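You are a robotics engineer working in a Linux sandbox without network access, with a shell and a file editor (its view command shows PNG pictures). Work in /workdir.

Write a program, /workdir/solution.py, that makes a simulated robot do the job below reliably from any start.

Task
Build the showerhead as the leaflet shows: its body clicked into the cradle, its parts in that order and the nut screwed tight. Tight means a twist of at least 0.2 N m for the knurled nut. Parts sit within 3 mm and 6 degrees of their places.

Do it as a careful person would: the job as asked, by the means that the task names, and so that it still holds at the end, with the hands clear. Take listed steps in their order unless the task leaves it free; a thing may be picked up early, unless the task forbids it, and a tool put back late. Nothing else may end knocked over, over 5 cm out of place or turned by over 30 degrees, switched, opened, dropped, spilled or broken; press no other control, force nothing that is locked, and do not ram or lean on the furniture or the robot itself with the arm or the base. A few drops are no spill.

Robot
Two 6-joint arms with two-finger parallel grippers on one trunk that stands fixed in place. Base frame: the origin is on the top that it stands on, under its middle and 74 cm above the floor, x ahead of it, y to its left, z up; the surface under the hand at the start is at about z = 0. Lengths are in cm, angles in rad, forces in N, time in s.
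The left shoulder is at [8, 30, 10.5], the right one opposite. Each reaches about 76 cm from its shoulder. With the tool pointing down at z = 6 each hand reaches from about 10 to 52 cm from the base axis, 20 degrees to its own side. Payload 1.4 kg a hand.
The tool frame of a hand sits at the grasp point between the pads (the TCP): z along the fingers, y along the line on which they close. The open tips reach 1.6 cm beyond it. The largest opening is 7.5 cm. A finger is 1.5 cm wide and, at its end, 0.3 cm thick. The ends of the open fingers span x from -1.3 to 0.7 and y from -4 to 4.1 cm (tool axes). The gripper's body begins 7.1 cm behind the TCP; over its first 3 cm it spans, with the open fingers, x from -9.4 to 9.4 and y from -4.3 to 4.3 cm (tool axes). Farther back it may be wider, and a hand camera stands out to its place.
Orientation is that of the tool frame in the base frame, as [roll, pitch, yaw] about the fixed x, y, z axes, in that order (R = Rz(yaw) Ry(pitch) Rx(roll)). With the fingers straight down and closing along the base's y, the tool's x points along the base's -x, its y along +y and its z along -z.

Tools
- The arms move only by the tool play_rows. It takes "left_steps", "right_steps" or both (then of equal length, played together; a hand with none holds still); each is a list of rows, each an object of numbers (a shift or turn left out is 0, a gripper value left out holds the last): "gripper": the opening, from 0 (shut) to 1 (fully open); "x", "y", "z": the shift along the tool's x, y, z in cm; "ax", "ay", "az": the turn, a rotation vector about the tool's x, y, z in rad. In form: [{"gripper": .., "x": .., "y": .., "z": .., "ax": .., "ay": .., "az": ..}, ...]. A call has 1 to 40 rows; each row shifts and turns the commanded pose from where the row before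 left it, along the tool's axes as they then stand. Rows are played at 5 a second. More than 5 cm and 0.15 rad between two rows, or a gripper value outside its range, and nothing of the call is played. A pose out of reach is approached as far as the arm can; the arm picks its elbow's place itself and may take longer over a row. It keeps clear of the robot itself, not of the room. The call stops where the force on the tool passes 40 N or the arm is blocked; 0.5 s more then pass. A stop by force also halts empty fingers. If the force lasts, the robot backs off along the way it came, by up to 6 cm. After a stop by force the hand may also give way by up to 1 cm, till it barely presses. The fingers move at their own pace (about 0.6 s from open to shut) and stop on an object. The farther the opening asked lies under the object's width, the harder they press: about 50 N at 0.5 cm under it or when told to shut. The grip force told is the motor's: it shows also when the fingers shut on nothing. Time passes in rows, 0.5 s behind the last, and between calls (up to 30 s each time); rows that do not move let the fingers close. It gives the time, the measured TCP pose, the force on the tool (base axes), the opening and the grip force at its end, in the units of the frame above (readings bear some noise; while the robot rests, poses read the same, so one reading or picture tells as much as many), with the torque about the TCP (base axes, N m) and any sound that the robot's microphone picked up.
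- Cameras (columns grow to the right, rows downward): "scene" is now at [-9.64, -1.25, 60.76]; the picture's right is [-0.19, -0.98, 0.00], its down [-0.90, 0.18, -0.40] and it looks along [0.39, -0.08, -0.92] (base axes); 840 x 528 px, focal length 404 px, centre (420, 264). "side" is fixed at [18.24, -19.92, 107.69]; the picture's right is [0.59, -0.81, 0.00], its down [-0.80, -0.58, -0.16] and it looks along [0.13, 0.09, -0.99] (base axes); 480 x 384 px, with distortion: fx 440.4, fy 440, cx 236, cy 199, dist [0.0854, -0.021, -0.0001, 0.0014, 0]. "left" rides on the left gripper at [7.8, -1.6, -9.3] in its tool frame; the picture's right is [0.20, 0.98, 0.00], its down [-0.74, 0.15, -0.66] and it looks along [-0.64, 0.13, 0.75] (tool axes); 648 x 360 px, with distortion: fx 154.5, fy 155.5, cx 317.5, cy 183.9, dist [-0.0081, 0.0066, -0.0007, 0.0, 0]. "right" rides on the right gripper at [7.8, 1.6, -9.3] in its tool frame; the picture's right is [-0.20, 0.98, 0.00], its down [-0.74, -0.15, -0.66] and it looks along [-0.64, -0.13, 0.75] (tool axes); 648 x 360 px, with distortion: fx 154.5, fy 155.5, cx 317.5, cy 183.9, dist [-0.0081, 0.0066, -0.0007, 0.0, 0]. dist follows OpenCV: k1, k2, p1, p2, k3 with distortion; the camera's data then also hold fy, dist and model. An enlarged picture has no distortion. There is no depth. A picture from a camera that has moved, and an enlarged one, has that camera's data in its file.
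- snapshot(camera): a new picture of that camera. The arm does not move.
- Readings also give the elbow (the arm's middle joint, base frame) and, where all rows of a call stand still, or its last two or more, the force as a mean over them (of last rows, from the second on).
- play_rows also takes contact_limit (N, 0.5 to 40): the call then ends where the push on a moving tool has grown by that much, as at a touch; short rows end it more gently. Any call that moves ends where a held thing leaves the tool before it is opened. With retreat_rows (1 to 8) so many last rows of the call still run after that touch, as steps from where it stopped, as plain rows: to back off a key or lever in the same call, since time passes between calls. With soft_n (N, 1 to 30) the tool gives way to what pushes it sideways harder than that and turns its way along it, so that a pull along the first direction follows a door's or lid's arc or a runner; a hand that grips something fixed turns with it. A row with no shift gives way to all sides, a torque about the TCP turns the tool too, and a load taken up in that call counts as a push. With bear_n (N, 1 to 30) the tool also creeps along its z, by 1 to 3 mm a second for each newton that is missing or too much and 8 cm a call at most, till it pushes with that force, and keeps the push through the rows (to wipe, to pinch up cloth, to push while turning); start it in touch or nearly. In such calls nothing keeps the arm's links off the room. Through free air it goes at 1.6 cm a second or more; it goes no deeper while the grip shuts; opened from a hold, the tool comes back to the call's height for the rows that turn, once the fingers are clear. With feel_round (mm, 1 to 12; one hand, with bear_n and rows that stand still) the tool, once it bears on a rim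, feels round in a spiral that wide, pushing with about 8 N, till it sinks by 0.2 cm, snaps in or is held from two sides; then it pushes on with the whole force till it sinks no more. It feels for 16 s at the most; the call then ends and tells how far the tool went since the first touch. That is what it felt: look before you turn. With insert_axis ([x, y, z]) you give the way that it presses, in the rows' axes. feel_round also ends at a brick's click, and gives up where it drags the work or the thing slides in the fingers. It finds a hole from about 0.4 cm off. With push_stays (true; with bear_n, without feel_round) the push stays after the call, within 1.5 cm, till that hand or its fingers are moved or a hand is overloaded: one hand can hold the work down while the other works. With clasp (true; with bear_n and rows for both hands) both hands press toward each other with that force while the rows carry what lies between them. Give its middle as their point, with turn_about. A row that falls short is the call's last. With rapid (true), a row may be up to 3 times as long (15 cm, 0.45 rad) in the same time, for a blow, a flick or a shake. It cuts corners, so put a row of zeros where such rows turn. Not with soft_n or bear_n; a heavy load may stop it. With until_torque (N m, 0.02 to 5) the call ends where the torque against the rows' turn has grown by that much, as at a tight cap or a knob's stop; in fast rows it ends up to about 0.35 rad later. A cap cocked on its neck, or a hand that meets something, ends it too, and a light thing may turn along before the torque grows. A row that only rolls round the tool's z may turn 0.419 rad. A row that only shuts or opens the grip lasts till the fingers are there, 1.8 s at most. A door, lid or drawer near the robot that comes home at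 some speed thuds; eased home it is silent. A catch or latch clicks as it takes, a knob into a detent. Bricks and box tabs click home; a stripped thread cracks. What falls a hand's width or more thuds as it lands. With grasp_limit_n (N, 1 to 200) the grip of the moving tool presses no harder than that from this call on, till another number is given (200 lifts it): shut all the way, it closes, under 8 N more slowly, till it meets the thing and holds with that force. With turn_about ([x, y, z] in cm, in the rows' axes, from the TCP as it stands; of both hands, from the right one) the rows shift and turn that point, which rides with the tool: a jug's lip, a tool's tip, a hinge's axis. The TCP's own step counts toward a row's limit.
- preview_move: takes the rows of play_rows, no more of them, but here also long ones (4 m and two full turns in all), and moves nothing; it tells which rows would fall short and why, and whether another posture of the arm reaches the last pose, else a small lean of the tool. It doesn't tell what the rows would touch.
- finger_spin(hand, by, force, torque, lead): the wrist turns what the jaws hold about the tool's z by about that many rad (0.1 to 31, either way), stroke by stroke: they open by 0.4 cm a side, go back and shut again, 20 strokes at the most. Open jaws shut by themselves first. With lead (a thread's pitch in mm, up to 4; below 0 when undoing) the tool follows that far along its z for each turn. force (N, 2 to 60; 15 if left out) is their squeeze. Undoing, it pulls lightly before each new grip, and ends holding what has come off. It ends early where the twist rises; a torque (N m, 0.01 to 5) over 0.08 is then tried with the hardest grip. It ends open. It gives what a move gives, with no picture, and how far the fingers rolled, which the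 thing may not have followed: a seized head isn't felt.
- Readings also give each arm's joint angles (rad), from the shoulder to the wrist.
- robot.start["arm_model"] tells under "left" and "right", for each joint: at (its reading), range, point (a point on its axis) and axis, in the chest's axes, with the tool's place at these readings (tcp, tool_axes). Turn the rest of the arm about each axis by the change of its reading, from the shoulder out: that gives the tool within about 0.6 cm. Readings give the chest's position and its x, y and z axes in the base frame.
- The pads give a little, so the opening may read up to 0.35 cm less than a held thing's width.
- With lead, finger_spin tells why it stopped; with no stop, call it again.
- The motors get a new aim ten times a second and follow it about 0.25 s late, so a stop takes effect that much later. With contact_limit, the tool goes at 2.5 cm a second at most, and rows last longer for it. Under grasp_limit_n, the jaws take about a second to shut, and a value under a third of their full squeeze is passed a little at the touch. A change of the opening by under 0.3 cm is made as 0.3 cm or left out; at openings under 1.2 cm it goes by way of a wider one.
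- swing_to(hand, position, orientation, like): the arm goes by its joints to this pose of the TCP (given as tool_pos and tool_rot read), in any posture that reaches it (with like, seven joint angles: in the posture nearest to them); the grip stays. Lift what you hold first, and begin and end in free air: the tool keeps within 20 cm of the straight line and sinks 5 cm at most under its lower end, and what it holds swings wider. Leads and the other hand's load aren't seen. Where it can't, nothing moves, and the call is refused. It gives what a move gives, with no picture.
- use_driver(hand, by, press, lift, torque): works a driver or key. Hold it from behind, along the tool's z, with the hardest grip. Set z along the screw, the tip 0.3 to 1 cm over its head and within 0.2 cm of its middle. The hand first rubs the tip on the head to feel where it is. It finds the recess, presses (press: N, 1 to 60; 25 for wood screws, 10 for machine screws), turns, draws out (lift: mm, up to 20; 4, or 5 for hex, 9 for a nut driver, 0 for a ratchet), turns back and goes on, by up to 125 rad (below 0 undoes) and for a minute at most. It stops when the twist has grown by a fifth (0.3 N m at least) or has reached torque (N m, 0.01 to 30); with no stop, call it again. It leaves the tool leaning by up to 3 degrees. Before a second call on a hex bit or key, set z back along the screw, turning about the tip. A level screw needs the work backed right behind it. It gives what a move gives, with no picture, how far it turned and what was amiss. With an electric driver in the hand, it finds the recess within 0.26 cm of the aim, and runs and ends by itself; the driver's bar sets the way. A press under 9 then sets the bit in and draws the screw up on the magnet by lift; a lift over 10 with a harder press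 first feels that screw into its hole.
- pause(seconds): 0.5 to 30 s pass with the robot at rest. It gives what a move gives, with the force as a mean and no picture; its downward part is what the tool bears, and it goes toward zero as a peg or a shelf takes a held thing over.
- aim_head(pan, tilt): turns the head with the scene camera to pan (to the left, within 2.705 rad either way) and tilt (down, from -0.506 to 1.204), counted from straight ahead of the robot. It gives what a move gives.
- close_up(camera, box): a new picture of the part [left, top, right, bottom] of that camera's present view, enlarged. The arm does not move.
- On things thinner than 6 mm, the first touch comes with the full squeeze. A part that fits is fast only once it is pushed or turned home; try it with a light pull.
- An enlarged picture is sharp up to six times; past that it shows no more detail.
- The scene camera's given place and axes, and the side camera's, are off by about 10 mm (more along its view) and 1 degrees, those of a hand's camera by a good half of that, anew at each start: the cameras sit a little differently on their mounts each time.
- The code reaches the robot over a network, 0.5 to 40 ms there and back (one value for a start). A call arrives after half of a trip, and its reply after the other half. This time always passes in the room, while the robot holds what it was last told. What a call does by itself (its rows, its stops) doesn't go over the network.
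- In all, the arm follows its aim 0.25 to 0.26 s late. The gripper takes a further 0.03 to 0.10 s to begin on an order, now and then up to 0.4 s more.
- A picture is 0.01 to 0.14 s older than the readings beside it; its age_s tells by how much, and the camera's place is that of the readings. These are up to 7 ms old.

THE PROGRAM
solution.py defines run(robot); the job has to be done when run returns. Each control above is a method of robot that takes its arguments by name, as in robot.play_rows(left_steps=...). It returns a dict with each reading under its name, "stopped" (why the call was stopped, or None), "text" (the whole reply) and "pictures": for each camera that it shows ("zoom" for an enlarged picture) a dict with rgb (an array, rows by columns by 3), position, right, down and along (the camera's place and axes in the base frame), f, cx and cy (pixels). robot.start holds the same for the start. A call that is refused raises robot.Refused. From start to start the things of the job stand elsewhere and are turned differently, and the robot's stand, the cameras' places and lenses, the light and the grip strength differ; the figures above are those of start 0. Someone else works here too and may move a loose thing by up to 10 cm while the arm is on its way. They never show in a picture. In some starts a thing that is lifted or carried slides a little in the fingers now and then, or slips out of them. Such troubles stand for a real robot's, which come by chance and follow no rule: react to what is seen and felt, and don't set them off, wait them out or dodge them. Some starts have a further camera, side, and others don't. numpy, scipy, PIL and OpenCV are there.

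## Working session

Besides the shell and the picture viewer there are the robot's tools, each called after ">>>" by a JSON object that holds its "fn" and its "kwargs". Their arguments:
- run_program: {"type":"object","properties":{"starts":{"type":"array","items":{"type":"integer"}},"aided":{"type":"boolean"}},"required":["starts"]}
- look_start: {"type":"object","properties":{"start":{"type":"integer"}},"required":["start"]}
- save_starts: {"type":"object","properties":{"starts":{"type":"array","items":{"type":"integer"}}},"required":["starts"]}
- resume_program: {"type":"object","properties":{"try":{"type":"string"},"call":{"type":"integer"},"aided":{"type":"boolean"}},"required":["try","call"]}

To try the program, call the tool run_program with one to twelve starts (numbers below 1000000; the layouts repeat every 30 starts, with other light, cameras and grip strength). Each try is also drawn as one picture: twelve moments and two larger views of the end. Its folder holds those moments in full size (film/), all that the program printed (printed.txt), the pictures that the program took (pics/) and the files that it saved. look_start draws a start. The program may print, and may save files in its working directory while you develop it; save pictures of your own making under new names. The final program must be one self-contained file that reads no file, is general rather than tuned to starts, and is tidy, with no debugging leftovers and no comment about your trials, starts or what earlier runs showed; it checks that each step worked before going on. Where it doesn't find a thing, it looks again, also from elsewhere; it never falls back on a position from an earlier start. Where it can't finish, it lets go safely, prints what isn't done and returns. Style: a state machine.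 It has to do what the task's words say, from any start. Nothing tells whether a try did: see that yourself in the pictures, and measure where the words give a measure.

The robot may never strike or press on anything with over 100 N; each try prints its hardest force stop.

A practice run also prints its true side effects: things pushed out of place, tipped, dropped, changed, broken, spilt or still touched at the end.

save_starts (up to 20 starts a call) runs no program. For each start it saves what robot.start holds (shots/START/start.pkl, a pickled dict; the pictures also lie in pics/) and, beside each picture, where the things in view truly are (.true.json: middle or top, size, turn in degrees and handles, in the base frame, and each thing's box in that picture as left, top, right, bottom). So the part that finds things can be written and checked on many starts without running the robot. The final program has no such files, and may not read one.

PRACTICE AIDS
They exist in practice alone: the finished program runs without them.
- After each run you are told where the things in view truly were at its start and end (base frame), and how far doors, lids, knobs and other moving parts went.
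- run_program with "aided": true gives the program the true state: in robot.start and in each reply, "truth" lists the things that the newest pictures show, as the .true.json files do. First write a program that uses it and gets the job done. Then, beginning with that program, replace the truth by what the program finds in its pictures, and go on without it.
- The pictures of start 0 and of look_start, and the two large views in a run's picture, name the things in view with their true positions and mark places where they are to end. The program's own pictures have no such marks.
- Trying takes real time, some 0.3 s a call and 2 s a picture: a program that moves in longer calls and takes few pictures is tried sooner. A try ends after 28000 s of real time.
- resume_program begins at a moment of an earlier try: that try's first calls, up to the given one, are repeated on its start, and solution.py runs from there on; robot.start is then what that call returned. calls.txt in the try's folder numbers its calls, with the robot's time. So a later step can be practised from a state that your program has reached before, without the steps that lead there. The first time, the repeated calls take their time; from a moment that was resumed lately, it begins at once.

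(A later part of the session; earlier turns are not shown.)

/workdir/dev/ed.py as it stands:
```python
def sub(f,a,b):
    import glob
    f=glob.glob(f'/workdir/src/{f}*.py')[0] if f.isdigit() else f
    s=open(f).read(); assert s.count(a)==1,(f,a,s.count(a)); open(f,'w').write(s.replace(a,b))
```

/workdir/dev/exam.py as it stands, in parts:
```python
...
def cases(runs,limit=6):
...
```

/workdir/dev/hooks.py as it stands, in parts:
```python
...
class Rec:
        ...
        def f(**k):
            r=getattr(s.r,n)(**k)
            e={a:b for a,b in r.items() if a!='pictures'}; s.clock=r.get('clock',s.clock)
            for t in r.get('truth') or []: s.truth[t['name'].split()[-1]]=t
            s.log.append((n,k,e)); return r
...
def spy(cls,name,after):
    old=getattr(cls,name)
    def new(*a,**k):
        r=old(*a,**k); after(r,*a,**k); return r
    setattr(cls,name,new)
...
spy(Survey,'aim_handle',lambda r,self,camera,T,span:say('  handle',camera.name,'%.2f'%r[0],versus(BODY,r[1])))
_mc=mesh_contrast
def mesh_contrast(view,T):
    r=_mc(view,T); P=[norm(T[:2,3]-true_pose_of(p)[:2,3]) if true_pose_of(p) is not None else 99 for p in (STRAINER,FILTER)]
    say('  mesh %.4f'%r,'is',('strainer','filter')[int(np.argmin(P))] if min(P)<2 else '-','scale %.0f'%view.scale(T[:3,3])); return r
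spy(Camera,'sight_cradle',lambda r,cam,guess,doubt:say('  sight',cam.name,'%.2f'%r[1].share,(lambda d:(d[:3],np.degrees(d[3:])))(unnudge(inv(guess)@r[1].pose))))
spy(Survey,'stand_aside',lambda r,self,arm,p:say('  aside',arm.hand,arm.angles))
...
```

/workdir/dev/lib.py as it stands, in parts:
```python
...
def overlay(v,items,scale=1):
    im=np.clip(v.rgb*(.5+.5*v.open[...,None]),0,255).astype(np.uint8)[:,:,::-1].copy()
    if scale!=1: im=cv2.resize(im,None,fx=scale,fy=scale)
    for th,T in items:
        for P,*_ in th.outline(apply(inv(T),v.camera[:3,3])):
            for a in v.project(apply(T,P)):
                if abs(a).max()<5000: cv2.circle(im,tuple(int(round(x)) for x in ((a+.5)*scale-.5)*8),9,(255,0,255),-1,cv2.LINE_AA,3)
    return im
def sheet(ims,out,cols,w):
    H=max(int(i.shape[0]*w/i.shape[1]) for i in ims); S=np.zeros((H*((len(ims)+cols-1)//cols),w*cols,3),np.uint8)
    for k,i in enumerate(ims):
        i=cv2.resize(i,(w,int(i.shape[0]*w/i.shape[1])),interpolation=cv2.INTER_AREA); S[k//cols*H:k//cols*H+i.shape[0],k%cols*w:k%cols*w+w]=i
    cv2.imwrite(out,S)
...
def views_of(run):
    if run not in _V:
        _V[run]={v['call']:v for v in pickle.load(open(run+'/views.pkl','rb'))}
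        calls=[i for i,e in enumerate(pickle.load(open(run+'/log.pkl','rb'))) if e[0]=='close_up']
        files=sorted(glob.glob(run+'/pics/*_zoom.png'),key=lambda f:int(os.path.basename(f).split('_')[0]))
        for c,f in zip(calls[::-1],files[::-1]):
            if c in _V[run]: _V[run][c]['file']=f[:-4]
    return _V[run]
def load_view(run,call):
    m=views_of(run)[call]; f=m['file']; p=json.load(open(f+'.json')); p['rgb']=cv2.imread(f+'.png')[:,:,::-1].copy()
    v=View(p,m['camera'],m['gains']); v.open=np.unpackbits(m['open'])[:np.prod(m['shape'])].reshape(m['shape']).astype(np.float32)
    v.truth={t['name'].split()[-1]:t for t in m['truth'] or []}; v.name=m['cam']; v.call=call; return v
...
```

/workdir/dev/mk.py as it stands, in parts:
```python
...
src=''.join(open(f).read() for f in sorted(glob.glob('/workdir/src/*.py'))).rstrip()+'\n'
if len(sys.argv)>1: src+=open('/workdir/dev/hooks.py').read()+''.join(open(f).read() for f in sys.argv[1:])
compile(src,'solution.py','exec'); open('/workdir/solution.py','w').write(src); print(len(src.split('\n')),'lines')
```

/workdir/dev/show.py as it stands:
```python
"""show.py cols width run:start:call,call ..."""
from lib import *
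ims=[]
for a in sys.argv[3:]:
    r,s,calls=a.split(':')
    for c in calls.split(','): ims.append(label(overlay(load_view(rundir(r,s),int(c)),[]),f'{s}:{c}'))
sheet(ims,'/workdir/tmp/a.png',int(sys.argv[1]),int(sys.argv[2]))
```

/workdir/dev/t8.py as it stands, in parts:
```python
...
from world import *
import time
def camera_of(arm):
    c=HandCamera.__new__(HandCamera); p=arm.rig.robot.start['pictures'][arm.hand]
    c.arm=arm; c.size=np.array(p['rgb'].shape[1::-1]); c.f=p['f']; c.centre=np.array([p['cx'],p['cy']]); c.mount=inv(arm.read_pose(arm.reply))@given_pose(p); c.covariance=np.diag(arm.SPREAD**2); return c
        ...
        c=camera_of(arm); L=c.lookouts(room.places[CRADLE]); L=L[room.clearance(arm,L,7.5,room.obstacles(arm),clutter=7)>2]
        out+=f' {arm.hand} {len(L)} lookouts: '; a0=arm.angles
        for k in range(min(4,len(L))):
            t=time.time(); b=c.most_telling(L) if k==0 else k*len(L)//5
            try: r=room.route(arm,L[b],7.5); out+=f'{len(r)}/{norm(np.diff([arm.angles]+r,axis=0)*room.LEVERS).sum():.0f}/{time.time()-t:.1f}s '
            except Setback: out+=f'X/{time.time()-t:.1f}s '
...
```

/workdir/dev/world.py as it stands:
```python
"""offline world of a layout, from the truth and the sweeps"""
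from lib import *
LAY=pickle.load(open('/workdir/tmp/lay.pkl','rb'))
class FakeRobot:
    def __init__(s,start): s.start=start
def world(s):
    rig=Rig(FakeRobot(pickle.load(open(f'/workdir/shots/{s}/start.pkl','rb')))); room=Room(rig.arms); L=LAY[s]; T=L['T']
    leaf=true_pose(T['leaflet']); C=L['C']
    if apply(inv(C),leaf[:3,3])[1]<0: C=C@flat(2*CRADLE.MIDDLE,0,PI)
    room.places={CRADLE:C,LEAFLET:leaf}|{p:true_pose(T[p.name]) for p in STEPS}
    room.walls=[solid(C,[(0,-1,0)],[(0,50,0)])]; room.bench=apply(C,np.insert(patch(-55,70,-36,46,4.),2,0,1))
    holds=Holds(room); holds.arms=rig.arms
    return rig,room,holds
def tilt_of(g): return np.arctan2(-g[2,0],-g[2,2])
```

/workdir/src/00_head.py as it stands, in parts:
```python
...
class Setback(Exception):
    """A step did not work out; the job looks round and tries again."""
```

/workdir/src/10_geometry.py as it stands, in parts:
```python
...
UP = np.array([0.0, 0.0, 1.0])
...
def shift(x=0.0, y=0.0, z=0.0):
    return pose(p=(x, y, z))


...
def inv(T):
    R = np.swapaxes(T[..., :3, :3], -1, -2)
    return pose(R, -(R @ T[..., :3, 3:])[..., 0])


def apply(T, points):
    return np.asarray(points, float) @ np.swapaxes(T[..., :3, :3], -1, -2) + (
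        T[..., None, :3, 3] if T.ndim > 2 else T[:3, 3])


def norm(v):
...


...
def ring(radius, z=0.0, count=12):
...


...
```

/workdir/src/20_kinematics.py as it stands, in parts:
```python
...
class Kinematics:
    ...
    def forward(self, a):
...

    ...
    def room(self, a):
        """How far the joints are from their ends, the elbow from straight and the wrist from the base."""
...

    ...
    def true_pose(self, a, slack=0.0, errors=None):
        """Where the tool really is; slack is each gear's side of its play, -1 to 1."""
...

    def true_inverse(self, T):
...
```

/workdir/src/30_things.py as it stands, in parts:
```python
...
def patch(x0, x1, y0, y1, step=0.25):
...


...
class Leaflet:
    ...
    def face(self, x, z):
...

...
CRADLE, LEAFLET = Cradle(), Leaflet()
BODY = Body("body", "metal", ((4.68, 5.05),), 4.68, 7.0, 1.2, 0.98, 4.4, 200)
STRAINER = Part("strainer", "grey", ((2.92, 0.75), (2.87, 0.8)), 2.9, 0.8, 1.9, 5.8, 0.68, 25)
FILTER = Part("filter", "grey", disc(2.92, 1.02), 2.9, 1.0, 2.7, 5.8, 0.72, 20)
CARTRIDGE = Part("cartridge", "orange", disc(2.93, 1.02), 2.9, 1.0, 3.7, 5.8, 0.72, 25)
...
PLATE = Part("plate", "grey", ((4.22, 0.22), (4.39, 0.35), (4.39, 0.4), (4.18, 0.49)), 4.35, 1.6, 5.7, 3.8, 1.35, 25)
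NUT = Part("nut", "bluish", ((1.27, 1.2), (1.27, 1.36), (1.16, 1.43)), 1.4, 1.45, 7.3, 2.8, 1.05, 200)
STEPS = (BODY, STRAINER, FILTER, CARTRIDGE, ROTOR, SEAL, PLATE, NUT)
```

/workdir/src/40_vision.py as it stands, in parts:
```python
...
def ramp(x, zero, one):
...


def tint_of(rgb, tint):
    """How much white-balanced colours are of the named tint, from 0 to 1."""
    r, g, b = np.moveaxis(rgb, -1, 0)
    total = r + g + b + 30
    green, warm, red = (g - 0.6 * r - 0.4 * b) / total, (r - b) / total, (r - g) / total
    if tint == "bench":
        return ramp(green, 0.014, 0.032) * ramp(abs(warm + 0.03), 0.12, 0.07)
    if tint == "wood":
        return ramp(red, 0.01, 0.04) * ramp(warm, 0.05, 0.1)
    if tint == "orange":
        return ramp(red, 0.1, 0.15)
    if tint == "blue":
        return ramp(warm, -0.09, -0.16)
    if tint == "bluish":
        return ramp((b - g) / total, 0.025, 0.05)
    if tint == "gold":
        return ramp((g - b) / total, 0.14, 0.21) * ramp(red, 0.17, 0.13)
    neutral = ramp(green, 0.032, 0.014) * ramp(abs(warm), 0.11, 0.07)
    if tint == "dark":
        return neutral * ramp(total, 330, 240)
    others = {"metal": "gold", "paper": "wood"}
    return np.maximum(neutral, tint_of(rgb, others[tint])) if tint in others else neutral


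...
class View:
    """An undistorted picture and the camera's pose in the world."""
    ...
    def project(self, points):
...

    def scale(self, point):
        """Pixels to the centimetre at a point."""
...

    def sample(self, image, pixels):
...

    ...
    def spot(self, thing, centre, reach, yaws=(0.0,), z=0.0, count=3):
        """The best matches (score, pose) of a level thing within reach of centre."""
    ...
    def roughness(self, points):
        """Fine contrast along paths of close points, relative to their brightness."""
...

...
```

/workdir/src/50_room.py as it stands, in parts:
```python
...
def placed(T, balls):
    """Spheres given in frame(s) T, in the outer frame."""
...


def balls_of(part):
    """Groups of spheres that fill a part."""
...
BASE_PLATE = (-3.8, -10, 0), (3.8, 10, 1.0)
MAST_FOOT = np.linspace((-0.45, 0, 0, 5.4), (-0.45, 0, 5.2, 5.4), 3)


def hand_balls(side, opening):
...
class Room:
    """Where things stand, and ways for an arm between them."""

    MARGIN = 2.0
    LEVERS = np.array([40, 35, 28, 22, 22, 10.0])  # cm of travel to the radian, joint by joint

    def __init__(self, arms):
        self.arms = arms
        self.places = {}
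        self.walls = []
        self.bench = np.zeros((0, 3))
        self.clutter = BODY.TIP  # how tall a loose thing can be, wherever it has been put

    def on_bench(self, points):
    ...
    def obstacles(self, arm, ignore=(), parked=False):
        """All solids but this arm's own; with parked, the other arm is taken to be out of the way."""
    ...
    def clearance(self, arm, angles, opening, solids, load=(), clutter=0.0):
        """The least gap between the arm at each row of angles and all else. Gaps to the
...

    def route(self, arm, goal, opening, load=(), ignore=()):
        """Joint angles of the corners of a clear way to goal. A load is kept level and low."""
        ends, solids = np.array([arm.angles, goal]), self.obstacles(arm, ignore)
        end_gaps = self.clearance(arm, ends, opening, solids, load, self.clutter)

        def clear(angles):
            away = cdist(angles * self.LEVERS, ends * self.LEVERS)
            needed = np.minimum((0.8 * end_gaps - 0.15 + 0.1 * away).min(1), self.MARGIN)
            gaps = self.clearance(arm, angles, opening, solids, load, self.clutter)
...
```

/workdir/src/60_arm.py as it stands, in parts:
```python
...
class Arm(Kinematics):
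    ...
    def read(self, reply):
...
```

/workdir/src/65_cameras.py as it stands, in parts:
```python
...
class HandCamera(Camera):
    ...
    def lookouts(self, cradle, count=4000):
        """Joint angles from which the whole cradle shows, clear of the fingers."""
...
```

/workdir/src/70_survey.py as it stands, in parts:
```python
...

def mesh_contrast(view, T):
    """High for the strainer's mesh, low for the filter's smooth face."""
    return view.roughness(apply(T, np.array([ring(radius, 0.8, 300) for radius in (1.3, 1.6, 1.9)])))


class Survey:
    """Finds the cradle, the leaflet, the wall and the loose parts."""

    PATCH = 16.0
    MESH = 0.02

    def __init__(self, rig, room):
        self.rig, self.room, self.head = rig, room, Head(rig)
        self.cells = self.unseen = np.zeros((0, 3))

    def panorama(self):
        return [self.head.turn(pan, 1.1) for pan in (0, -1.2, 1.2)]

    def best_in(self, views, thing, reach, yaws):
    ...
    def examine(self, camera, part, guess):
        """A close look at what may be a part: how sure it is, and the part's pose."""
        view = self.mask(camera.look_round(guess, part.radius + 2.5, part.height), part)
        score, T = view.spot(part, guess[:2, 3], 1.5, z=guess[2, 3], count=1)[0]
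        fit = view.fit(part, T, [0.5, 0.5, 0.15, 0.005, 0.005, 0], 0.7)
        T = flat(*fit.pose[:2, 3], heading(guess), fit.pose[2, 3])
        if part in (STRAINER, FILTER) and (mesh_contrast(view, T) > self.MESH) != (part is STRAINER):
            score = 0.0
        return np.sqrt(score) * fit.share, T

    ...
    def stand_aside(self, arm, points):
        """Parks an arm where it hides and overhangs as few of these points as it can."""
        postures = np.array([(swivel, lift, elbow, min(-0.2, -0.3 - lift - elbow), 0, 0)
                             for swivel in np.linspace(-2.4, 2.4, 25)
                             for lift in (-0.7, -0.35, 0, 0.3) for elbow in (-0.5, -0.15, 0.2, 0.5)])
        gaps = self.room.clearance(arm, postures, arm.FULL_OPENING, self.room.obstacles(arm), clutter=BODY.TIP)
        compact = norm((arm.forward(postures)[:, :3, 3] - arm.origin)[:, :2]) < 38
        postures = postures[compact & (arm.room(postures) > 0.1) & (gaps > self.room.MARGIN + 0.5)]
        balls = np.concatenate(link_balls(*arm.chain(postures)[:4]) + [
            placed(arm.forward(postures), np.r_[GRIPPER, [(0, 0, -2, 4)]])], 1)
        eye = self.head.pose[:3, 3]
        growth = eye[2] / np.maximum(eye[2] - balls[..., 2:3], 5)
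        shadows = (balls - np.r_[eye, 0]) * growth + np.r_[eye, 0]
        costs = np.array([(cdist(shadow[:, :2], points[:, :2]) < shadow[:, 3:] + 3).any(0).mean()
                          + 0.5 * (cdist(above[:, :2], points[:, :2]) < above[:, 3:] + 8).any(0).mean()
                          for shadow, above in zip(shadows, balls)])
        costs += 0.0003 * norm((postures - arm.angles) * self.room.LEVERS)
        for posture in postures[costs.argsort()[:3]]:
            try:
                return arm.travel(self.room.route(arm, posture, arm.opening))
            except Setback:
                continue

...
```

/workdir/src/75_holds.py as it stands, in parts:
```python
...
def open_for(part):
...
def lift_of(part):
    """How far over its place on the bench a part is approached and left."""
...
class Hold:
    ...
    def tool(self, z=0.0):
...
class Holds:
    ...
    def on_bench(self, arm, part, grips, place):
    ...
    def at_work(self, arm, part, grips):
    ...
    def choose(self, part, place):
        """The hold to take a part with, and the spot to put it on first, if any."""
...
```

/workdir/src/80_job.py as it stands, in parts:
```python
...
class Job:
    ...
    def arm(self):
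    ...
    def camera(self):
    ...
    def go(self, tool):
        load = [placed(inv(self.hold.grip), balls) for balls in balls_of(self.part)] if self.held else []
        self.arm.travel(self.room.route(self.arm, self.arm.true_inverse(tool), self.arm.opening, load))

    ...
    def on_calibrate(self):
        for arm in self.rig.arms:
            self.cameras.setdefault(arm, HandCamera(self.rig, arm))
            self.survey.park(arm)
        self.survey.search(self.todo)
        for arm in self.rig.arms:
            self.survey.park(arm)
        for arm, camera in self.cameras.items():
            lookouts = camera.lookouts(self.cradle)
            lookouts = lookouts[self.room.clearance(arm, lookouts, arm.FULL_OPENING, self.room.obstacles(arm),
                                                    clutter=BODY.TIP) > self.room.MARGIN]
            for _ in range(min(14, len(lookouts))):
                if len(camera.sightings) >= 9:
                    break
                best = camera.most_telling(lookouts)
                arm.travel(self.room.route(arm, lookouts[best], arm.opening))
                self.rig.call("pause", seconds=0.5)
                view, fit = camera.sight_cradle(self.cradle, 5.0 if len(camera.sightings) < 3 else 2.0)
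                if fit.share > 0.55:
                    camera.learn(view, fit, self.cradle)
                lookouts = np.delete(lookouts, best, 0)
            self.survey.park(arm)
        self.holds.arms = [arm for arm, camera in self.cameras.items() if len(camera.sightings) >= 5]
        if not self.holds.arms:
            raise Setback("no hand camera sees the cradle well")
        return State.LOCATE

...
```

View /workdir/tmp/a.png

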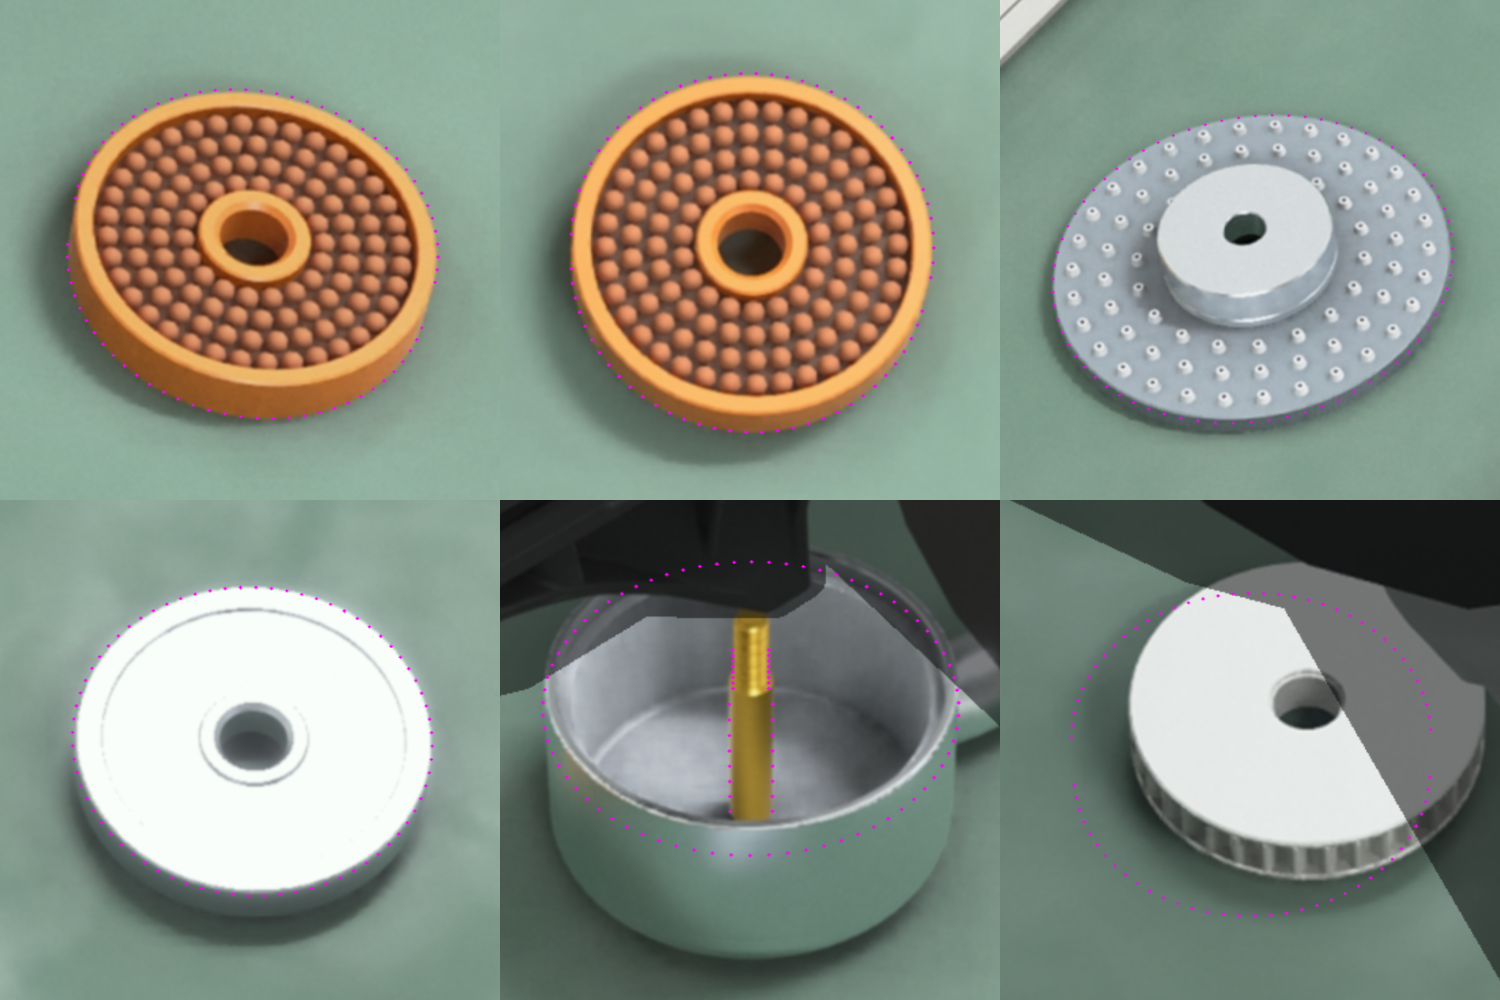

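```bash
cd /workdir; python - <<'E'
import sys; sys.path.insert(0,'dev')
from ed import sub
sub('40',"close = abs(errors + J @ step) < max(1.2, 0.05 * self.scale(T[:3, 3]))","close = abs(errors + J @ step) < max(1.2, 0.04 * self.scale(T[:3, 3]) + 0.001 * self.f)")
sub('40','''    def roughness(self, points):
        """Fine contrast along paths of close points, relative to their brightness."""
        grey = self.sample(self.rgb, self.project(points)).mean(-1)
        return np.median(abs(grey - cv2.blur(grey, (9, 1)))) / (grey.mean() + 1)
''','''    def marks(self, T):
        """How strongly a disc's face is marked by a mesh or by grooves, which show even in glare."""
        spokes = np.linspace(1.15, 2.7, 70)[:, None] * ring(1.0, count=48)[:, None] + 0.85 * UP
        pixels = self.project(apply(T, spokes.reshape(-1, 3))).reshape(48, 70, 2)
        grey = self.sample(self.rgb, pixels).mean(-1)
        dips = 1 - (grey + 5) / (cv2.morphologyEx(grey, cv2.MORPH_CLOSE, np.ones((1, 11))) + 5)
        return np.percentile((dips * self.sample(self.open, pixels)).max(1), 75)
''')
E
cd dev; cat > /tmp/q.py <<'E'
import sys; sys.path.insert(0,'/workdir/dev')
from exam import *
R=collections.defaultdict(list)
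for run,c,part,guess,P in cases([27,28,29],12):
    if part not in (STRAINER,FILTER): continue
    v=load_view(run,c); score,T=v.spot(STRAINER,guess[:2,3],1.5,z=guess[2,3],count=1)[0]
    fit=v.fit(STRAINER,T,[0.5,0.5,0.15,0.005,0.005,0],.7)
    R[part.name,v.name=='scene'].append((v.marks(fit.pose),fit.share,run.split('start')[1],c))
for k in sorted(R):
    r=sorted(R[k],reverse=k[0]=='filter'); print(k,len(r),'med %.3f'%r[len(r)//2][0],' '.join('%.3f(%.2f %s:%d)'%x for x in r[:13]))
E
python /tmp/q.py; python exam.py | grep True
```

```text
('filter', False) 21 med 0.008 0.016(0.90 21:263) 0.014(0.38 21:258) 0.013(0.89 2:266) 0.013(0.89 7:251) 0.011(0.88 1:320) 0.011(0.88 3:264) 0.010(0.89 7:275) 0.009(0.90 5:262) 0.009(0.89 8:358) 0.008(0.88 13:314) 0.008(0.87 8:354) 0.007(0.38 1:315) 0.007(0.42 2:261)
('filter', True) 36 med 0.008 0.129(0.63 7:47) 0.120(0.60 7:47) 0.117(0.68 13:305) 0.115(0.63 7:45) 0.101(0.60 7:45) 0.015(0.60 16:62) 0.015(0.90 14:75) 0.015(0.90 14:314) 0.015(0.90 14:77) 0.014(0.89 14:284) 0.014(0.90 14:299) 0.013(0.65 16:59) 0.012(0.86 5:247)
('strainer', False) 26 med 0.405 0.293(1.00 21:200) 0.330(1.00 5:191) 0.342(0.94 21:204) 0.342(1.00 14:223) 0.348(1.00 13:241) 0.353(1.00 13:235) 0.357(0.97 14:228) 0.368(1.00 5:194) 0.387(1.00 1:207) 0.388(1.00 1:243) 0.393(1.00 1:225) 0.395(1.00 1:193) 0.400(1.00 1:189)
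('strainer', True) 37 med 0.505 0.151(0.78 26:279) 0.157(0.81 26:180) 0.159(0.86 26:226) 0.159(0.95 26:74) 0.163(0.80 26:54) 0.166(0.89 26:364) 0.171(0.90 26:275) 0.173(0.97 26:238) 0.173(0.96 26:294) 0.175(0.93 26:191) 0.177(0.89 26:133) 0.187(0.91 26:352) 0.458(1.00 8:61)
('body', True) 26 med 0.92 0.40(0.69,0.48 8:172) 0.58(0.46,0.85 7:59) 0.61(0.46,0.89 7:59) 0.78(0.82,0.86 2:56)
('cartridge', True) 26 med 0.93 0.35(0.82,0.39 26:148) 0.46(0.89,0.49 16:52) 0.46(0.90,0.49 16:124) 0.46(0.91,0.49 16:85)
('filter', True) 34 med 1.00 0.09(0.60,0.12 13:305) 0.93(0.92,0.97 16:59) 0.93(0.92,0.97 16:62) 0.96(0.92,1.00 5:247)
('nut', True) 18 med 1.00 0.92(0.85,1.00 26:50) 0.98(0.98,1.00 8:70) 0.99(1.00,0.99 3:570) 0.99(0.98,1.00 5:57)
('plate', True) 20 med 0.92 0.53(0.35,0.91 7:514) 0.79(1.00,0.79 0:50) 0.83(1.00,0.83 16:54) 0.83(1.00,0.83 8:50)
('rotor', True) 24 med 0.77 0.65(0.43,1.00 0:76) 0.69(0.48,0.99 24:60) 0.72(0.54,0.99 7:381) 0.72(0.54,0.99 7:48)
('seal', True) 21 med 0.92 0.54(0.29,1.00 5:476) 0.75(0.58,0.98 3:456) 0.83(0.70,1.00 26:113) 0.86(0.81,0.96 13:50)
('strainer', True) 26 med 1.00 0.80(1.00,0.80 26:54) 0.89(1.00,0.89 26:133) 0.95(1.00,0.95 26:74) 0.99(1.00,0.99 14:76)
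```

```bash
cd /workdir; grep -n "def marks" -A8 src/40_vision.py | head -3; cd dev; cat > /tmp/q.py <<'E'
import sys; sys.path.insert(0,'/workdir/dev')
from exam import *
ims=[]; rim=[]; wood=[]
for run,c,part,guess,P in cases([27,28,29],3):
    if part is FILTER and run.endswith('start7') and c in(45,47):
        v=load_view(run,c); score,T=v.spot(STRAINER,guess[:2,3],1.5,z=guess[2,3],count=1)[0]
        ims.append(overlay(v,[(STRAINER,v.fit(STRAINER,T,[0.5,0.5,0.15,0.005,0.005,0],.7).pose)]))
    if part is CARTRIDGE:
        v=load_view(run,c); T=v.fit(part,guess,[0.5,0.5,0.15,0.005,0.005,0],.7).pose
        r,g,b=v.sample(v.rgb,v.project(apply(T,ring(2.72,1.0,40))))[0].T if 0 else v.sample(v.rgb,v.project(apply(T,ring(2.72,1.0,40)))).reshape(-1,3).T
        t=r+g+b+30; rim.append((np.median((r-g)/t),np.median((r-b)/t),np.median(t),v.name[0],run.split('start')[1]))
for run in glob.glob('/workdir/runs/029_*'):
    n=0
    for c,m in views_of(run).items():
        f=m.get('fits',[])
        if f and f[0][0]=='cradle' and 'file' in m and (c<24 or n<8):
            n+=1; v=load_view(run,c); r,g,b=v.sample(v.rgb,v.project(apply(f[0][2],np.insert(patch(-5,18,-5,5,1.),2,1.2,1)))).reshape(-1,3).T; t=r+g+b+30
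            wood.append((np.percentile((r-g)/t,50),np.percentile((r-b)/t,50),np.percentile((r-g)/t,90),np.percentile((r-b)/t,90)))
for x in sorted(rim)[:8]+sorted(rim)[-2:]: print('%.3f %.3f %.0f %s %s'%x)
np.set_printoptions(precision=3); print(np.percentile(wood,[0,10,50,90,100],axis=0))
sheet(ims,'/workdir/tmp/a.png',4,350)
E
rm -f ../tmp/a.png; python /tmp/q.py
```

```text
172:    def marks(self, T):
173-        """How strongly a disc's face is marked by a mesh or by grooves, which show even in glare."""
174-        spokes = np.linspace(1.15, 2.7, 70)[:, None] * ring(1.0, count=48)[:, None] + 0.85 * UP
0.097 0.237 559 s 16
0.098 0.242 555 s 16
0.101 0.242 554 s 16
0.106 0.247 578 s 26
0.111 0.258 571 s 26
0.113 0.262 568 s 26
0.149 0.292 502 s 2
0.158 0.323 488 s 2
0.211 0.362 428 s 5
0.213 0.373 475 r 3
[[0.043 0.107 0.077 0.158]
 [0.058 0.13  0.082 0.167]
 [0.079 0.165 0.092 0.186]
 [0.082 0.169 0.095 0.19 ]
 [0.083 0.17  0.096 0.192]]
```

View /workdir/tmp/a.png

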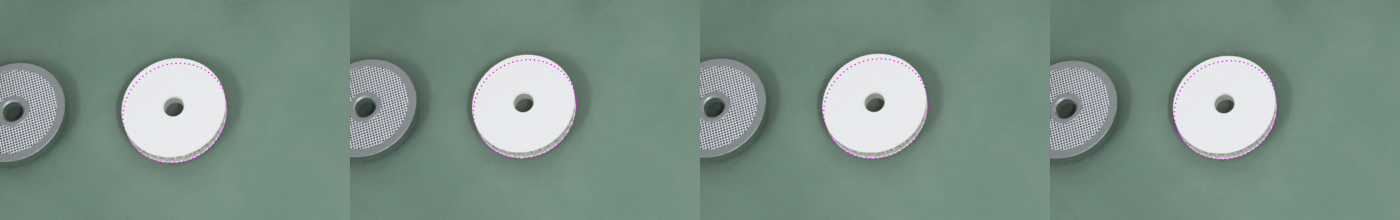

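```bash
cd /workdir; python - <<'E'
import sys; sys.path.insert(0,'dev')
from ed import sub
sub('40','''        """How strongly a disc's face is marked by a mesh or by grooves, which show even in glare."""
        spokes = np.linspace(1.15, 2.7, 70)[:, None] * ring(1.0, count=48)[:, None] + 0.85 * UP
        pixels = self.project(apply(T, spokes.reshape(-1, 3))).reshape(48, 70, 2)
''','''        """How strongly the far half of a disc's face is marked by a mesh, or by a groove in glare."""
        ways = ring(1.0, count=48)
        ways = ways[ways @ apply(inv(T), self.camera[:3, 3]) < 0]
        pixels = self.project(apply(T, np.linspace(1.15, 2.7, 70)[:, None] * ways[:, None] + 0.85 * UP))
''')
sub('40',"self.sample(self.open, pixels)).max(1), 75)","self.sample(self.open, pixels)).max(1), 60)")
sub('40',"        return ramp(red, 0.1, 0.15)\n","        return ramp(red + np.maximum(total - 480, 0) / 1800, 0.1, 0.15) * ramp(warm, 0.15, 0.2)\n")
sub('70','''def mesh_contrast(view, T):
    """High for the strainer's mesh, low for the filter's smooth face."""
    return view.roughness(apply(T, np.array([ring(radius, 0.8, 300) for radius in (1.3, 1.6, 1.9)])))


''','')
sub('70',"    MESH = 0.02\n","    MESH = 0.06  # the strainer's face is marked more than this, the filter's less\n")
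sub('70',"(mesh_contrast(view, T) > self.MESH)","(view.marks(T) > self.MESH)")
sub('30',"((1.27, 1.2), (1.27, 1.36), (1.16, 1.43))","((1.27, 1.13), (1.27, 1.29), (1.16, 1.36))")
s=open('src/50_room.py').read()
i=s.index('    def route(self, arm, goal')
s=s[:i]+'''    def route(self, arm, goal, load=()):
        """Joint angles of the corners of a clear way to goal."""
        return Router(self, arm, goal, load).way()


class Router:
    """Finds a way between the obstacles in an arm's joint angles. A load is kept level and low."""

    def __init__(self, room, arm, goal, load):
        self.room, self.arm, self.load = room, arm, load
        self.ends, self.solids = np.array([arm.angles, goal]), room.obstacles(arm)
        self.end_gaps = self.gaps(self.ends)
        self.random = np.random.default_rng(0)

    def gaps(self, angles):
        return self.room.clearance(self.arm, angles, self.arm.opening, self.solids, self.load, self.room.clutter)

    def clear(self, angles):
        """Whether there is room at these angles; less is asked for near a cramped end."""
        away = cdist(angles * LEVERS, self.ends * LEVERS)
        needed = np.minimum((0.8 * self.end_gaps - 0.15 + 0.1 * away).min(1), self.room.MARGIN)
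        spare = min(0.03, self.arm.room(self.ends).min() - 0.01)
        return (self.gaps(angles) >= needed) & (self.arm.room(angles) > spare)

    def advance(self, a, b):
        """The farthest clear angles on the straight way from a to b."""
        steps = np.linspace(a, b, 2 + int(norm((b - a) * LEVERS) / 1.5))
        return steps[max(np.cumprod(self.clear(steps)).sum() - 1, 0)]

    def passable(self, a, b):
        return np.array_equal(self.advance(a, b), b)

    def scattered(self, wide, count):
        """Angles round the straight way."""
        spread = (0.5, 0.4, 0.4, 0.02, 0.015, 0.7) if self.load else (0.6, 0.5, 0.5, 0.5, 0.3, 0.8)
        noise = wide * self.random.normal(scale=spread, size=(count, 6)) * self.random.random((count, 1))
        noise[:, 3] -= noise[:, 1] + noise[:, 2]
        shares = np.clip(self.random.uniform(-0.2, 1.2, (count, 1)), 0, 1)
        nodes = self.ends[0] + shares * (self.ends[1] - self.ends[0]) + noise
        nodes = nodes[self.arm.room(nodes) > 0.03]
        return nodes[self.arm.forward(nodes)[:, 2, 3] < (28 if self.load else 60)]

    def cheapest(self, nodes, tries=300):
        """The cheapest way by some of these nodes, if any; links are tested only when wanted."""
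        nodes, tested = np.r_[self.ends, nodes], set()
        toll = np.exp(self.arm.forward(nodes)[:, 2, 3] / 12) if self.load else np.ones(len(nodes))
        costs = (cdist(nodes * LEVERS, nodes * LEVERS) + 3) * (toll + toll[:, None])
        for _ in range(tries):
            _, onward = dijkstra(costs, indices=1, return_predecessors=True)
            if onward[0] < 0:
                break
            way = [0]
            while way[-1] != 1:
                way.append(onward[way[-1]])
            for i, j in zip(way, way[1:]):
                if (i, j) not in tested and not self.passable(nodes[i], nodes[j]):
                    costs[i, j] = costs[j, i] = 0
                    break
                tested.add((i, j))
            else:
                return list(nodes[way[1:]])
        return None

    def explore(self):
        """A roundabout way, from two trees of ways that grow from the ends till they meet."""
        trees = [[[end]] for end in self.ends]
        for turn, target in enumerate(self.scattered(2.0, 5000)[:1200]):
            for tree in trees[::-1] if turn % 2 else trees:
                branch = tree[norm((np.array([way[-1] for way in tree]) - target) * LEVERS).argmin()]
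                target = self.advance(branch[-1], target)
                tree.append(branch + [target])
            there, back = trees[0][-1], trees[1][-1]
            if np.array_equal(there[-1], back[-1]):
                way = there[1:] + back[-2::-1]
                halfway = (np.array(way) + ([there[0]] + way[:-1])) / 2
                return self.cheapest(np.r_[way[:-1], halfway], 1000) or way
        raise Setback(f"the {self.arm.hand} arm finds no clear way")

    def way(self):
        if self.passable(*self.ends):
            return [self.ends[1]]
        above = [self.arm.true_inverse(shift(z=z) @ self.arm.true_pose(self.ends)) for z in (1.5, 3, 5, 8, 12)]
        nodes = np.concatenate(above + [self.scattered(0.7, 600)])
        nodes = nodes[self.arm.room(nodes) > 0.03]
        return self.cheapest(nodes[self.clear(nodes)][:100]) or self.explore()


'''
s=s.replace('''    LEVERS = np.array([40, 35, 28, 22, 22, 10.0])  # cm of travel to the radian, joint by joint
''','')
s=s.replace('''MAST_FOOT = np.linspace((-0.45, 0, 0, 5.4), (-0.45, 0, 5.2, 5.4), 3)
''','''MAST_FOOT = np.linspace((-0.45, 0, 0, 5.4), (-0.45, 0, 5.2, 5.4), 3)
LEVERS = np.array([40, 35, 28, 22, 22, 10.0])  # cm of travel to the radian, joint by joint
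''')
open('src/50_room.py','w').write(s)
sub('70',"self.room.LEVERS","LEVERS")
sub('70',"self.room.route(arm, posture, arm.opening)","self.room.route(arm, posture)")
sub('80',"self.arm.true_inverse(tool), self.arm.opening, load)","self.arm.true_inverse(tool), load)")
sub('80',"self.room.route(arm, lookouts[best], arm.opening)","self.room.route(arm, lookouts[best])")
sub('dev/t8.py',"room.route(arm,L[b],7.5)","room.route(arm,L[b])")
sub('dev/t8.py',"room.LEVERS","LEVERS")
sub('dev/t8.py',"a0=arm.angles","a0=arm.angles; arm.angles=np.array(PARK.get((s,arm.hand),a0))")
sub('dev/t8.py',"import time\n","import time\nPARK={(0,'left'):[1.01,0,.21,-.51,0,0],(16,'left'):[2.4,.3,-.15,-.45,0,0],(24,'left'):[.2,0,.2,-.5,0,0],(26,'left'):[0,-.37,.37,-.51,0,0]}\n")
sub('dev/hooks.py','''_mc=mesh_contrast
def mesh_contrast(view,T):''','''_mc=View.marks
def mesh_contrast(view,T):''')
sub('dev/hooks.py',"spy(Camera,'sight_cradle'","View.marks=mesh_contrast\nspy(Camera,'sight_cradle'")
E
cd dev; python t8.py 0 8 13 16 21 24 26 > /tmp/o1.txt 2>&1 & cd /workdir/dev; cat > /tmp/q.py <<'E'
import sys; sys.path.insert(0,'/workdir/dev')
from exam import *
R=collections.defaultdict(list)
for run,c,part,guess,P in cases([27,28,29],12):
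    if part not in (STRAINER,FILTER): continue
    v=load_view(run,c)
    for model in (STRAINER,FILTER):
        score,T=v.spot(model,guess[:2,3],1.5,z=guess[2,3],count=1)[0]
        fit=v.fit(model,T,[0.5,0.5,0.15,0.005,0.005,0],.7)
        R[part.name,model.name].append((v.marks(fit.pose),fit.share,run.split('start')[1],c))
for k in sorted(R):
    r=sorted(R[k],reverse=k[0]=='filter'); print(k,len(r),'med %.3f'%r[len(r)//2][0],' '.join('%.3f(%.2f %s:%d)'%x for x in r[:6]))
E
python /tmp/q.py; python exam.py | grep cartr; wait; cat /tmp/o1.txt
```

```text
('filter', 'filter') 57 med 0.007 0.060(0.12 13:305) 0.015(1.00 21:258) 0.014(1.00 14:284) 0.014(1.00 1:320) 0.014(1.00 14:75) 0.013(1.00 14:77)
('filter', 'strainer') 57 med 0.007 0.018(0.90 21:263) 0.014(0.38 21:258) 0.014(0.90 14:77) 0.013(0.60 7:47) 0.013(0.90 14:75) 0.013(0.90 14:299)
('strainer', 'filter') 63 med 0.307 0.170(0.58 26:180) 0.173(0.56 26:54) 0.173(0.54 26:226) 0.177(0.55 26:74) 0.178(0.57 26:279) 0.184(0.54 26:191)
('strainer', 'strainer') 63 med 0.306 0.160(0.81 26:180) 0.171(0.86 26:226) 0.172(0.80 26:54) 0.174(0.78 26:279) 0.178(0.95 26:74) 0.178(1.00 21:200)
('cartridge', False) 18 med 0.97 0.72(0.67,0.88 5:333) 0.79(0.67,0.96 21:361) 0.93(0.91,0.97 14:386) 0.94(0.96,0.96 3:331)
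('cartridge', True) 26 med 0.95 0.78(0.80,0.88 26:148) 0.82(0.84,0.90 5:328) 0.83(0.83,0.92 26:56) 0.85(0.73,1.00 2:320)
 0  left 164 lookouts: 3/109/1.9s 2/76/0.3s 2/82/0.3s 2/87/0.4s  right 192 lookouts: 1/39/0.0s 1/37/0.0s 1/63/0.0s 1/51/0.0s 
 8  left 37 lookouts: 3/80/1.3s 2/67/1.2s 3/70/1.2s 2/74/1.2s  right 192 lookouts: 1/23/0.0s 1/50/0.0s 1/44/0.0s 1/31/0.0s 
13  left 71 lookouts: 2/76/1.5s 3/77/1.6s 2/69/1.4s 4/47/1.3s  right 151 lookouts: 1/31/0.0s 1/29/0.0s 2/32/0.1s 1/20/0.0s 
16  left 40 lookouts: 3/161/6.2s 2/151/7.0s 4/154/4.4s 2/153/3.8s  right 191 lookouts: 1/24/0.0s 1/42/0.0s 1/33/0.0s 1/17/0.0s 
21  left 206 lookouts: 1/14/0.0s 1/41/0.0s 1/52/0.0s 1/36/0.0s  right 105 lookouts: 2/54/0.2s 2/43/0.2s 2/47/0.2s 2/44/0.2s 
24  left 38 lookouts: 3/98/1.6s 3/67/1.5s 2/85/1.3s 2/78/1.9s  right 192 lookouts: 1/24/0.0s 1/40/0.0s 1/18/0.0s 1/30/0.0s 
26  left 81 lookouts: X/6.3s X/6.3s X/5.8s X/5.5s  right 151 lookouts: 1/33/0.0s 1/19/0.0s 2/33/0.1s 1/21/0.0s 
```

```bash
cd /workdir/dev; cat > t9.py <<'E'
"""approach and carry routes for each part"""
from world import *
import time
for s in map(int,sys.argv[1:]):
    rig,room,H=world(s); out=f'{s:2d} '; t0=time.time()
    for a in rig.arms: a.angles=np.array([a.side*1.4,.3,-.5,-.2,0,0]) if a.hand=='right' or room.clearance(a,np.array([[1.4,.3,-.5,-.2,0,0]]),7.5,room.obstacles(a))[0]>2 else a.angles
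    park=[a.angles for a in rig.arms]
    for p in STEPS:
        room.clutter=7 if p is BODY else 1.7
        H.arms=rig.arms[1:]; solo=H.choose(p,room.places[p])[0].cost; H.arms=rig.arms
        h,spot=H.choose(p,room.places[p]); out+=p.name[:3]+('!' if not np.isfinite(solo) else '')
        if np.isfinite(h.cost):
            arm=h.arm; out+=' '+arm.hand[0]
            for a,q in zip(rig.arms,park):
                if a is not arm: a.angles=q
            arm.opening=open_for(p); g=arm.true_inverse(h.tool(lift_of(p)))
            try: r=room.route(arm,g)
            except Setback: out+='XA'
            arm.angles=g; arm.opening=p.width; room.places.pop(p); room.clutter=1.7
            if spot is None: g=arm.true_inverse(shift(z=5.5 if p is BODY else 10)@H.at_work(arm,p,[h.grip])[1][0]@h.grip)
            else: out+='*'; g=arm.true_inverse(shift(z=lift_of(p))@H.on_bench(arm,p,[h.grip],spot)[1][0]@h.grip)
            try:
                r=room.route(arm,g,[placed(inv(h.grip),b) for b in balls_of(p)]); z=arm.forward(np.array(r))[:,2,3].max()
                if z>15: out+='z%.0f'%z
            except Setback: out+='XC'
            arm.angles=g
        else: room.places.pop(p); out+=' --'
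        out+=' '
        if p is BODY: room.places[BODY]=room.places[CRADLE]@shift(z=1.2)
    print(out,'%.0fs'%(time.time()-t0),flush=True)
E
export OMP_NUM_THREADS=1 OPENBLAS_NUM_THREADS=1; (timeout 560 python t9.py $(seq 0 2 29) > /tmp/o1.txt 2>&1 &  timeout 560 python t9.py $(seq 1 2 29) > /tmp/o2.txt 2>&1; wait); sort -n /tmp/o1.txt /tmp/o2.txt
```

```text
 0 bod r str l fil r car r rot r sea r pla l nut l  10s
 1 bod r str r fil! l car l rot! l sea l pla l nut l  8s
 2 bod r str r fil r car r rot l sea r pla r nut r  2s
 3 bod r str l fil r car r rot r sea r pla r nut r  4s
 4 bod r str r fil r car r rot r sea r pla r nut r  4s
 5 bod r str r fil r car r rot l sea r pla r nut r  3s
 6 bod r str l fil! l car l rot l sea l pla lz20 nut r  4s
 7 bod r str r fil r car! l rot r sea! l pla r nut r  4s
 8 bod r str r fil r car r rot r sea r pla r nut r  7s
 9 bod r str r fil r car r rot l sea r pla r nut r  4s
10 bod r str l fil! l car l rot! l sea! l pla l nut l  4s
11 bod l str! l fil l car! l rot! l sea l pla l nut! l  7s
12 bod r str! l fil r car l rot r sea l pla l nut r  3s
13 bod! -- str r fil r car r rot r sea r pla rz16 nut r  4s
14 bod r str r fil r car r rot r sea r pla r nut r  4s
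15 bod r str l fil! l car l rot l sea l pla lz17 nut l  4s
16 bod rz17 str r fil r car r rot r sea r pla r nut r  7s
17 bod! l str! l fil! l car! l rot! l sea! l pla! l nut! l  10s
18 bod r str! l fil r car l rot l sea l pla r nut r  8s
19 bod r str! l fil r car r rot l sea r pla r nut l  4s
20 bod r str r fil r car l rot l sea r pla r nut r  4s
21 bod l str! l fil! l car! l rot! l sea! l pla l nut! l  4s
22 bod r str l fil l car l rot! l sea! l pla l nut l  5s
23 bod r str! l fil r car l rot l sea r pla r nut l  3s
24 bod r str r fil r car r rot r sea r pla rz19 nut r  4s
25 bod r str! l fil l car l rot r sea r pla r nut r  6s
26 bod! -- str r fil r car r rot r sea r pla lXA nut r  9s
27 bod r str r fil r car r rot l sea r pla r nut r  4s
28 bod r str r fil r car l rot r sea l pla! l nut r  4s
29 bod r str l fil r car r rot r sea l pla r nut r  4s
```

```bash
cd /workdir; for s in 2 5 7 8 21 3 13 14; do grep -A40 "== THREAD seal" runs/029_start$s/say.txt | grep -E "grip|SETBACK|PRESS" | head -5 | tail -2 | cut -c1-150 | sed "s/^/$s /"; done
```

```text
2 [493 601]   grip [0.48 0.92 0.92 0.92] w 1.7 in tool [0.52 0.03 1.83] lean 10.4 [ 31.29 -11.91   7.27] err [0.39 0.09 0.17] tilt 14
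2 [497 608] == PRESS seal
5 [511 629]   grip [0.92 0.91 0.94 0.94] w 1.72 in tool [ 0.54 -0.13  1.86] lean 1.5 [ 31.1  -12.12   7.2 ] err [ 0.2  -0.02  0.  ] tilt 4
5 [515 635] == PRESS seal
7 [492 609]   grip [0.57 0.95 0.95 0.96] w 1.64 in tool [ 0.2  -0.03  1.78] lean 3.8 [31.31 -2.19  7.61] err [ 0.41 -0.39  0.01] tilt 5
7 [496 616] == PRESS seal
8 [564 656]   grip [0.96 0.96 0.96 0.99] w 1.72 in tool [ 0.35 -0.02  1.77] lean 0.1 [ 37.53 -14.98   7.06] err [ 0.13 -0.18  0.06] tilt 3
8 [568 662] == PRESS seal
21 [530 637]   grip [0.86 0.88 0.88 0.88] w 1.71 in tool [0.22 0.1  1.96] lean 0.1 [41.98 19.35  7.11] err [ 0.48  0.25 -0.09] tilt 2
21 [534 644] == PRESS seal
3 [493 615]   grip [0.71 0.7  0.75 0.7 ] w 1.71 in tool [ 0.26 -0.07  1.78] lean 0.6 [26.23 -7.12  6.89] err [ 0.23 -0.02  0.09] tilt 4
3 [497 621] == PRESS seal
13 [557 685]   grip [0.58 0.98 0.95 0.95] w 1.57 in tool [-0.07 -0.1   2.39] lean 7.8 [41.89 -9.2   7.6 ] err [ 0.69  0.1  -0.5 ] tilt 4
13 [560 690] !! SETBACK a pose is out of the right arm's reach
14 [546 619]   grip [0.9  0.9  0.92 0.9 ] w 1.51 in tool [-0.1  -0.19  2.78] lean 0.1 [ 31.04 -12.26   7.31] err [ 1.04  0.14 -0.79] tilt 10
14 [550 626] == PRESS seal
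```

```bash
cd /workdir/dev; rm -f ../tmp/a.png; python show.py 4 380 29:2:493 29:5:511 29:7:492 29:8:564 29:21:530 29:3:493 29:13:557 29:14:546
```

```text
(no output)
```

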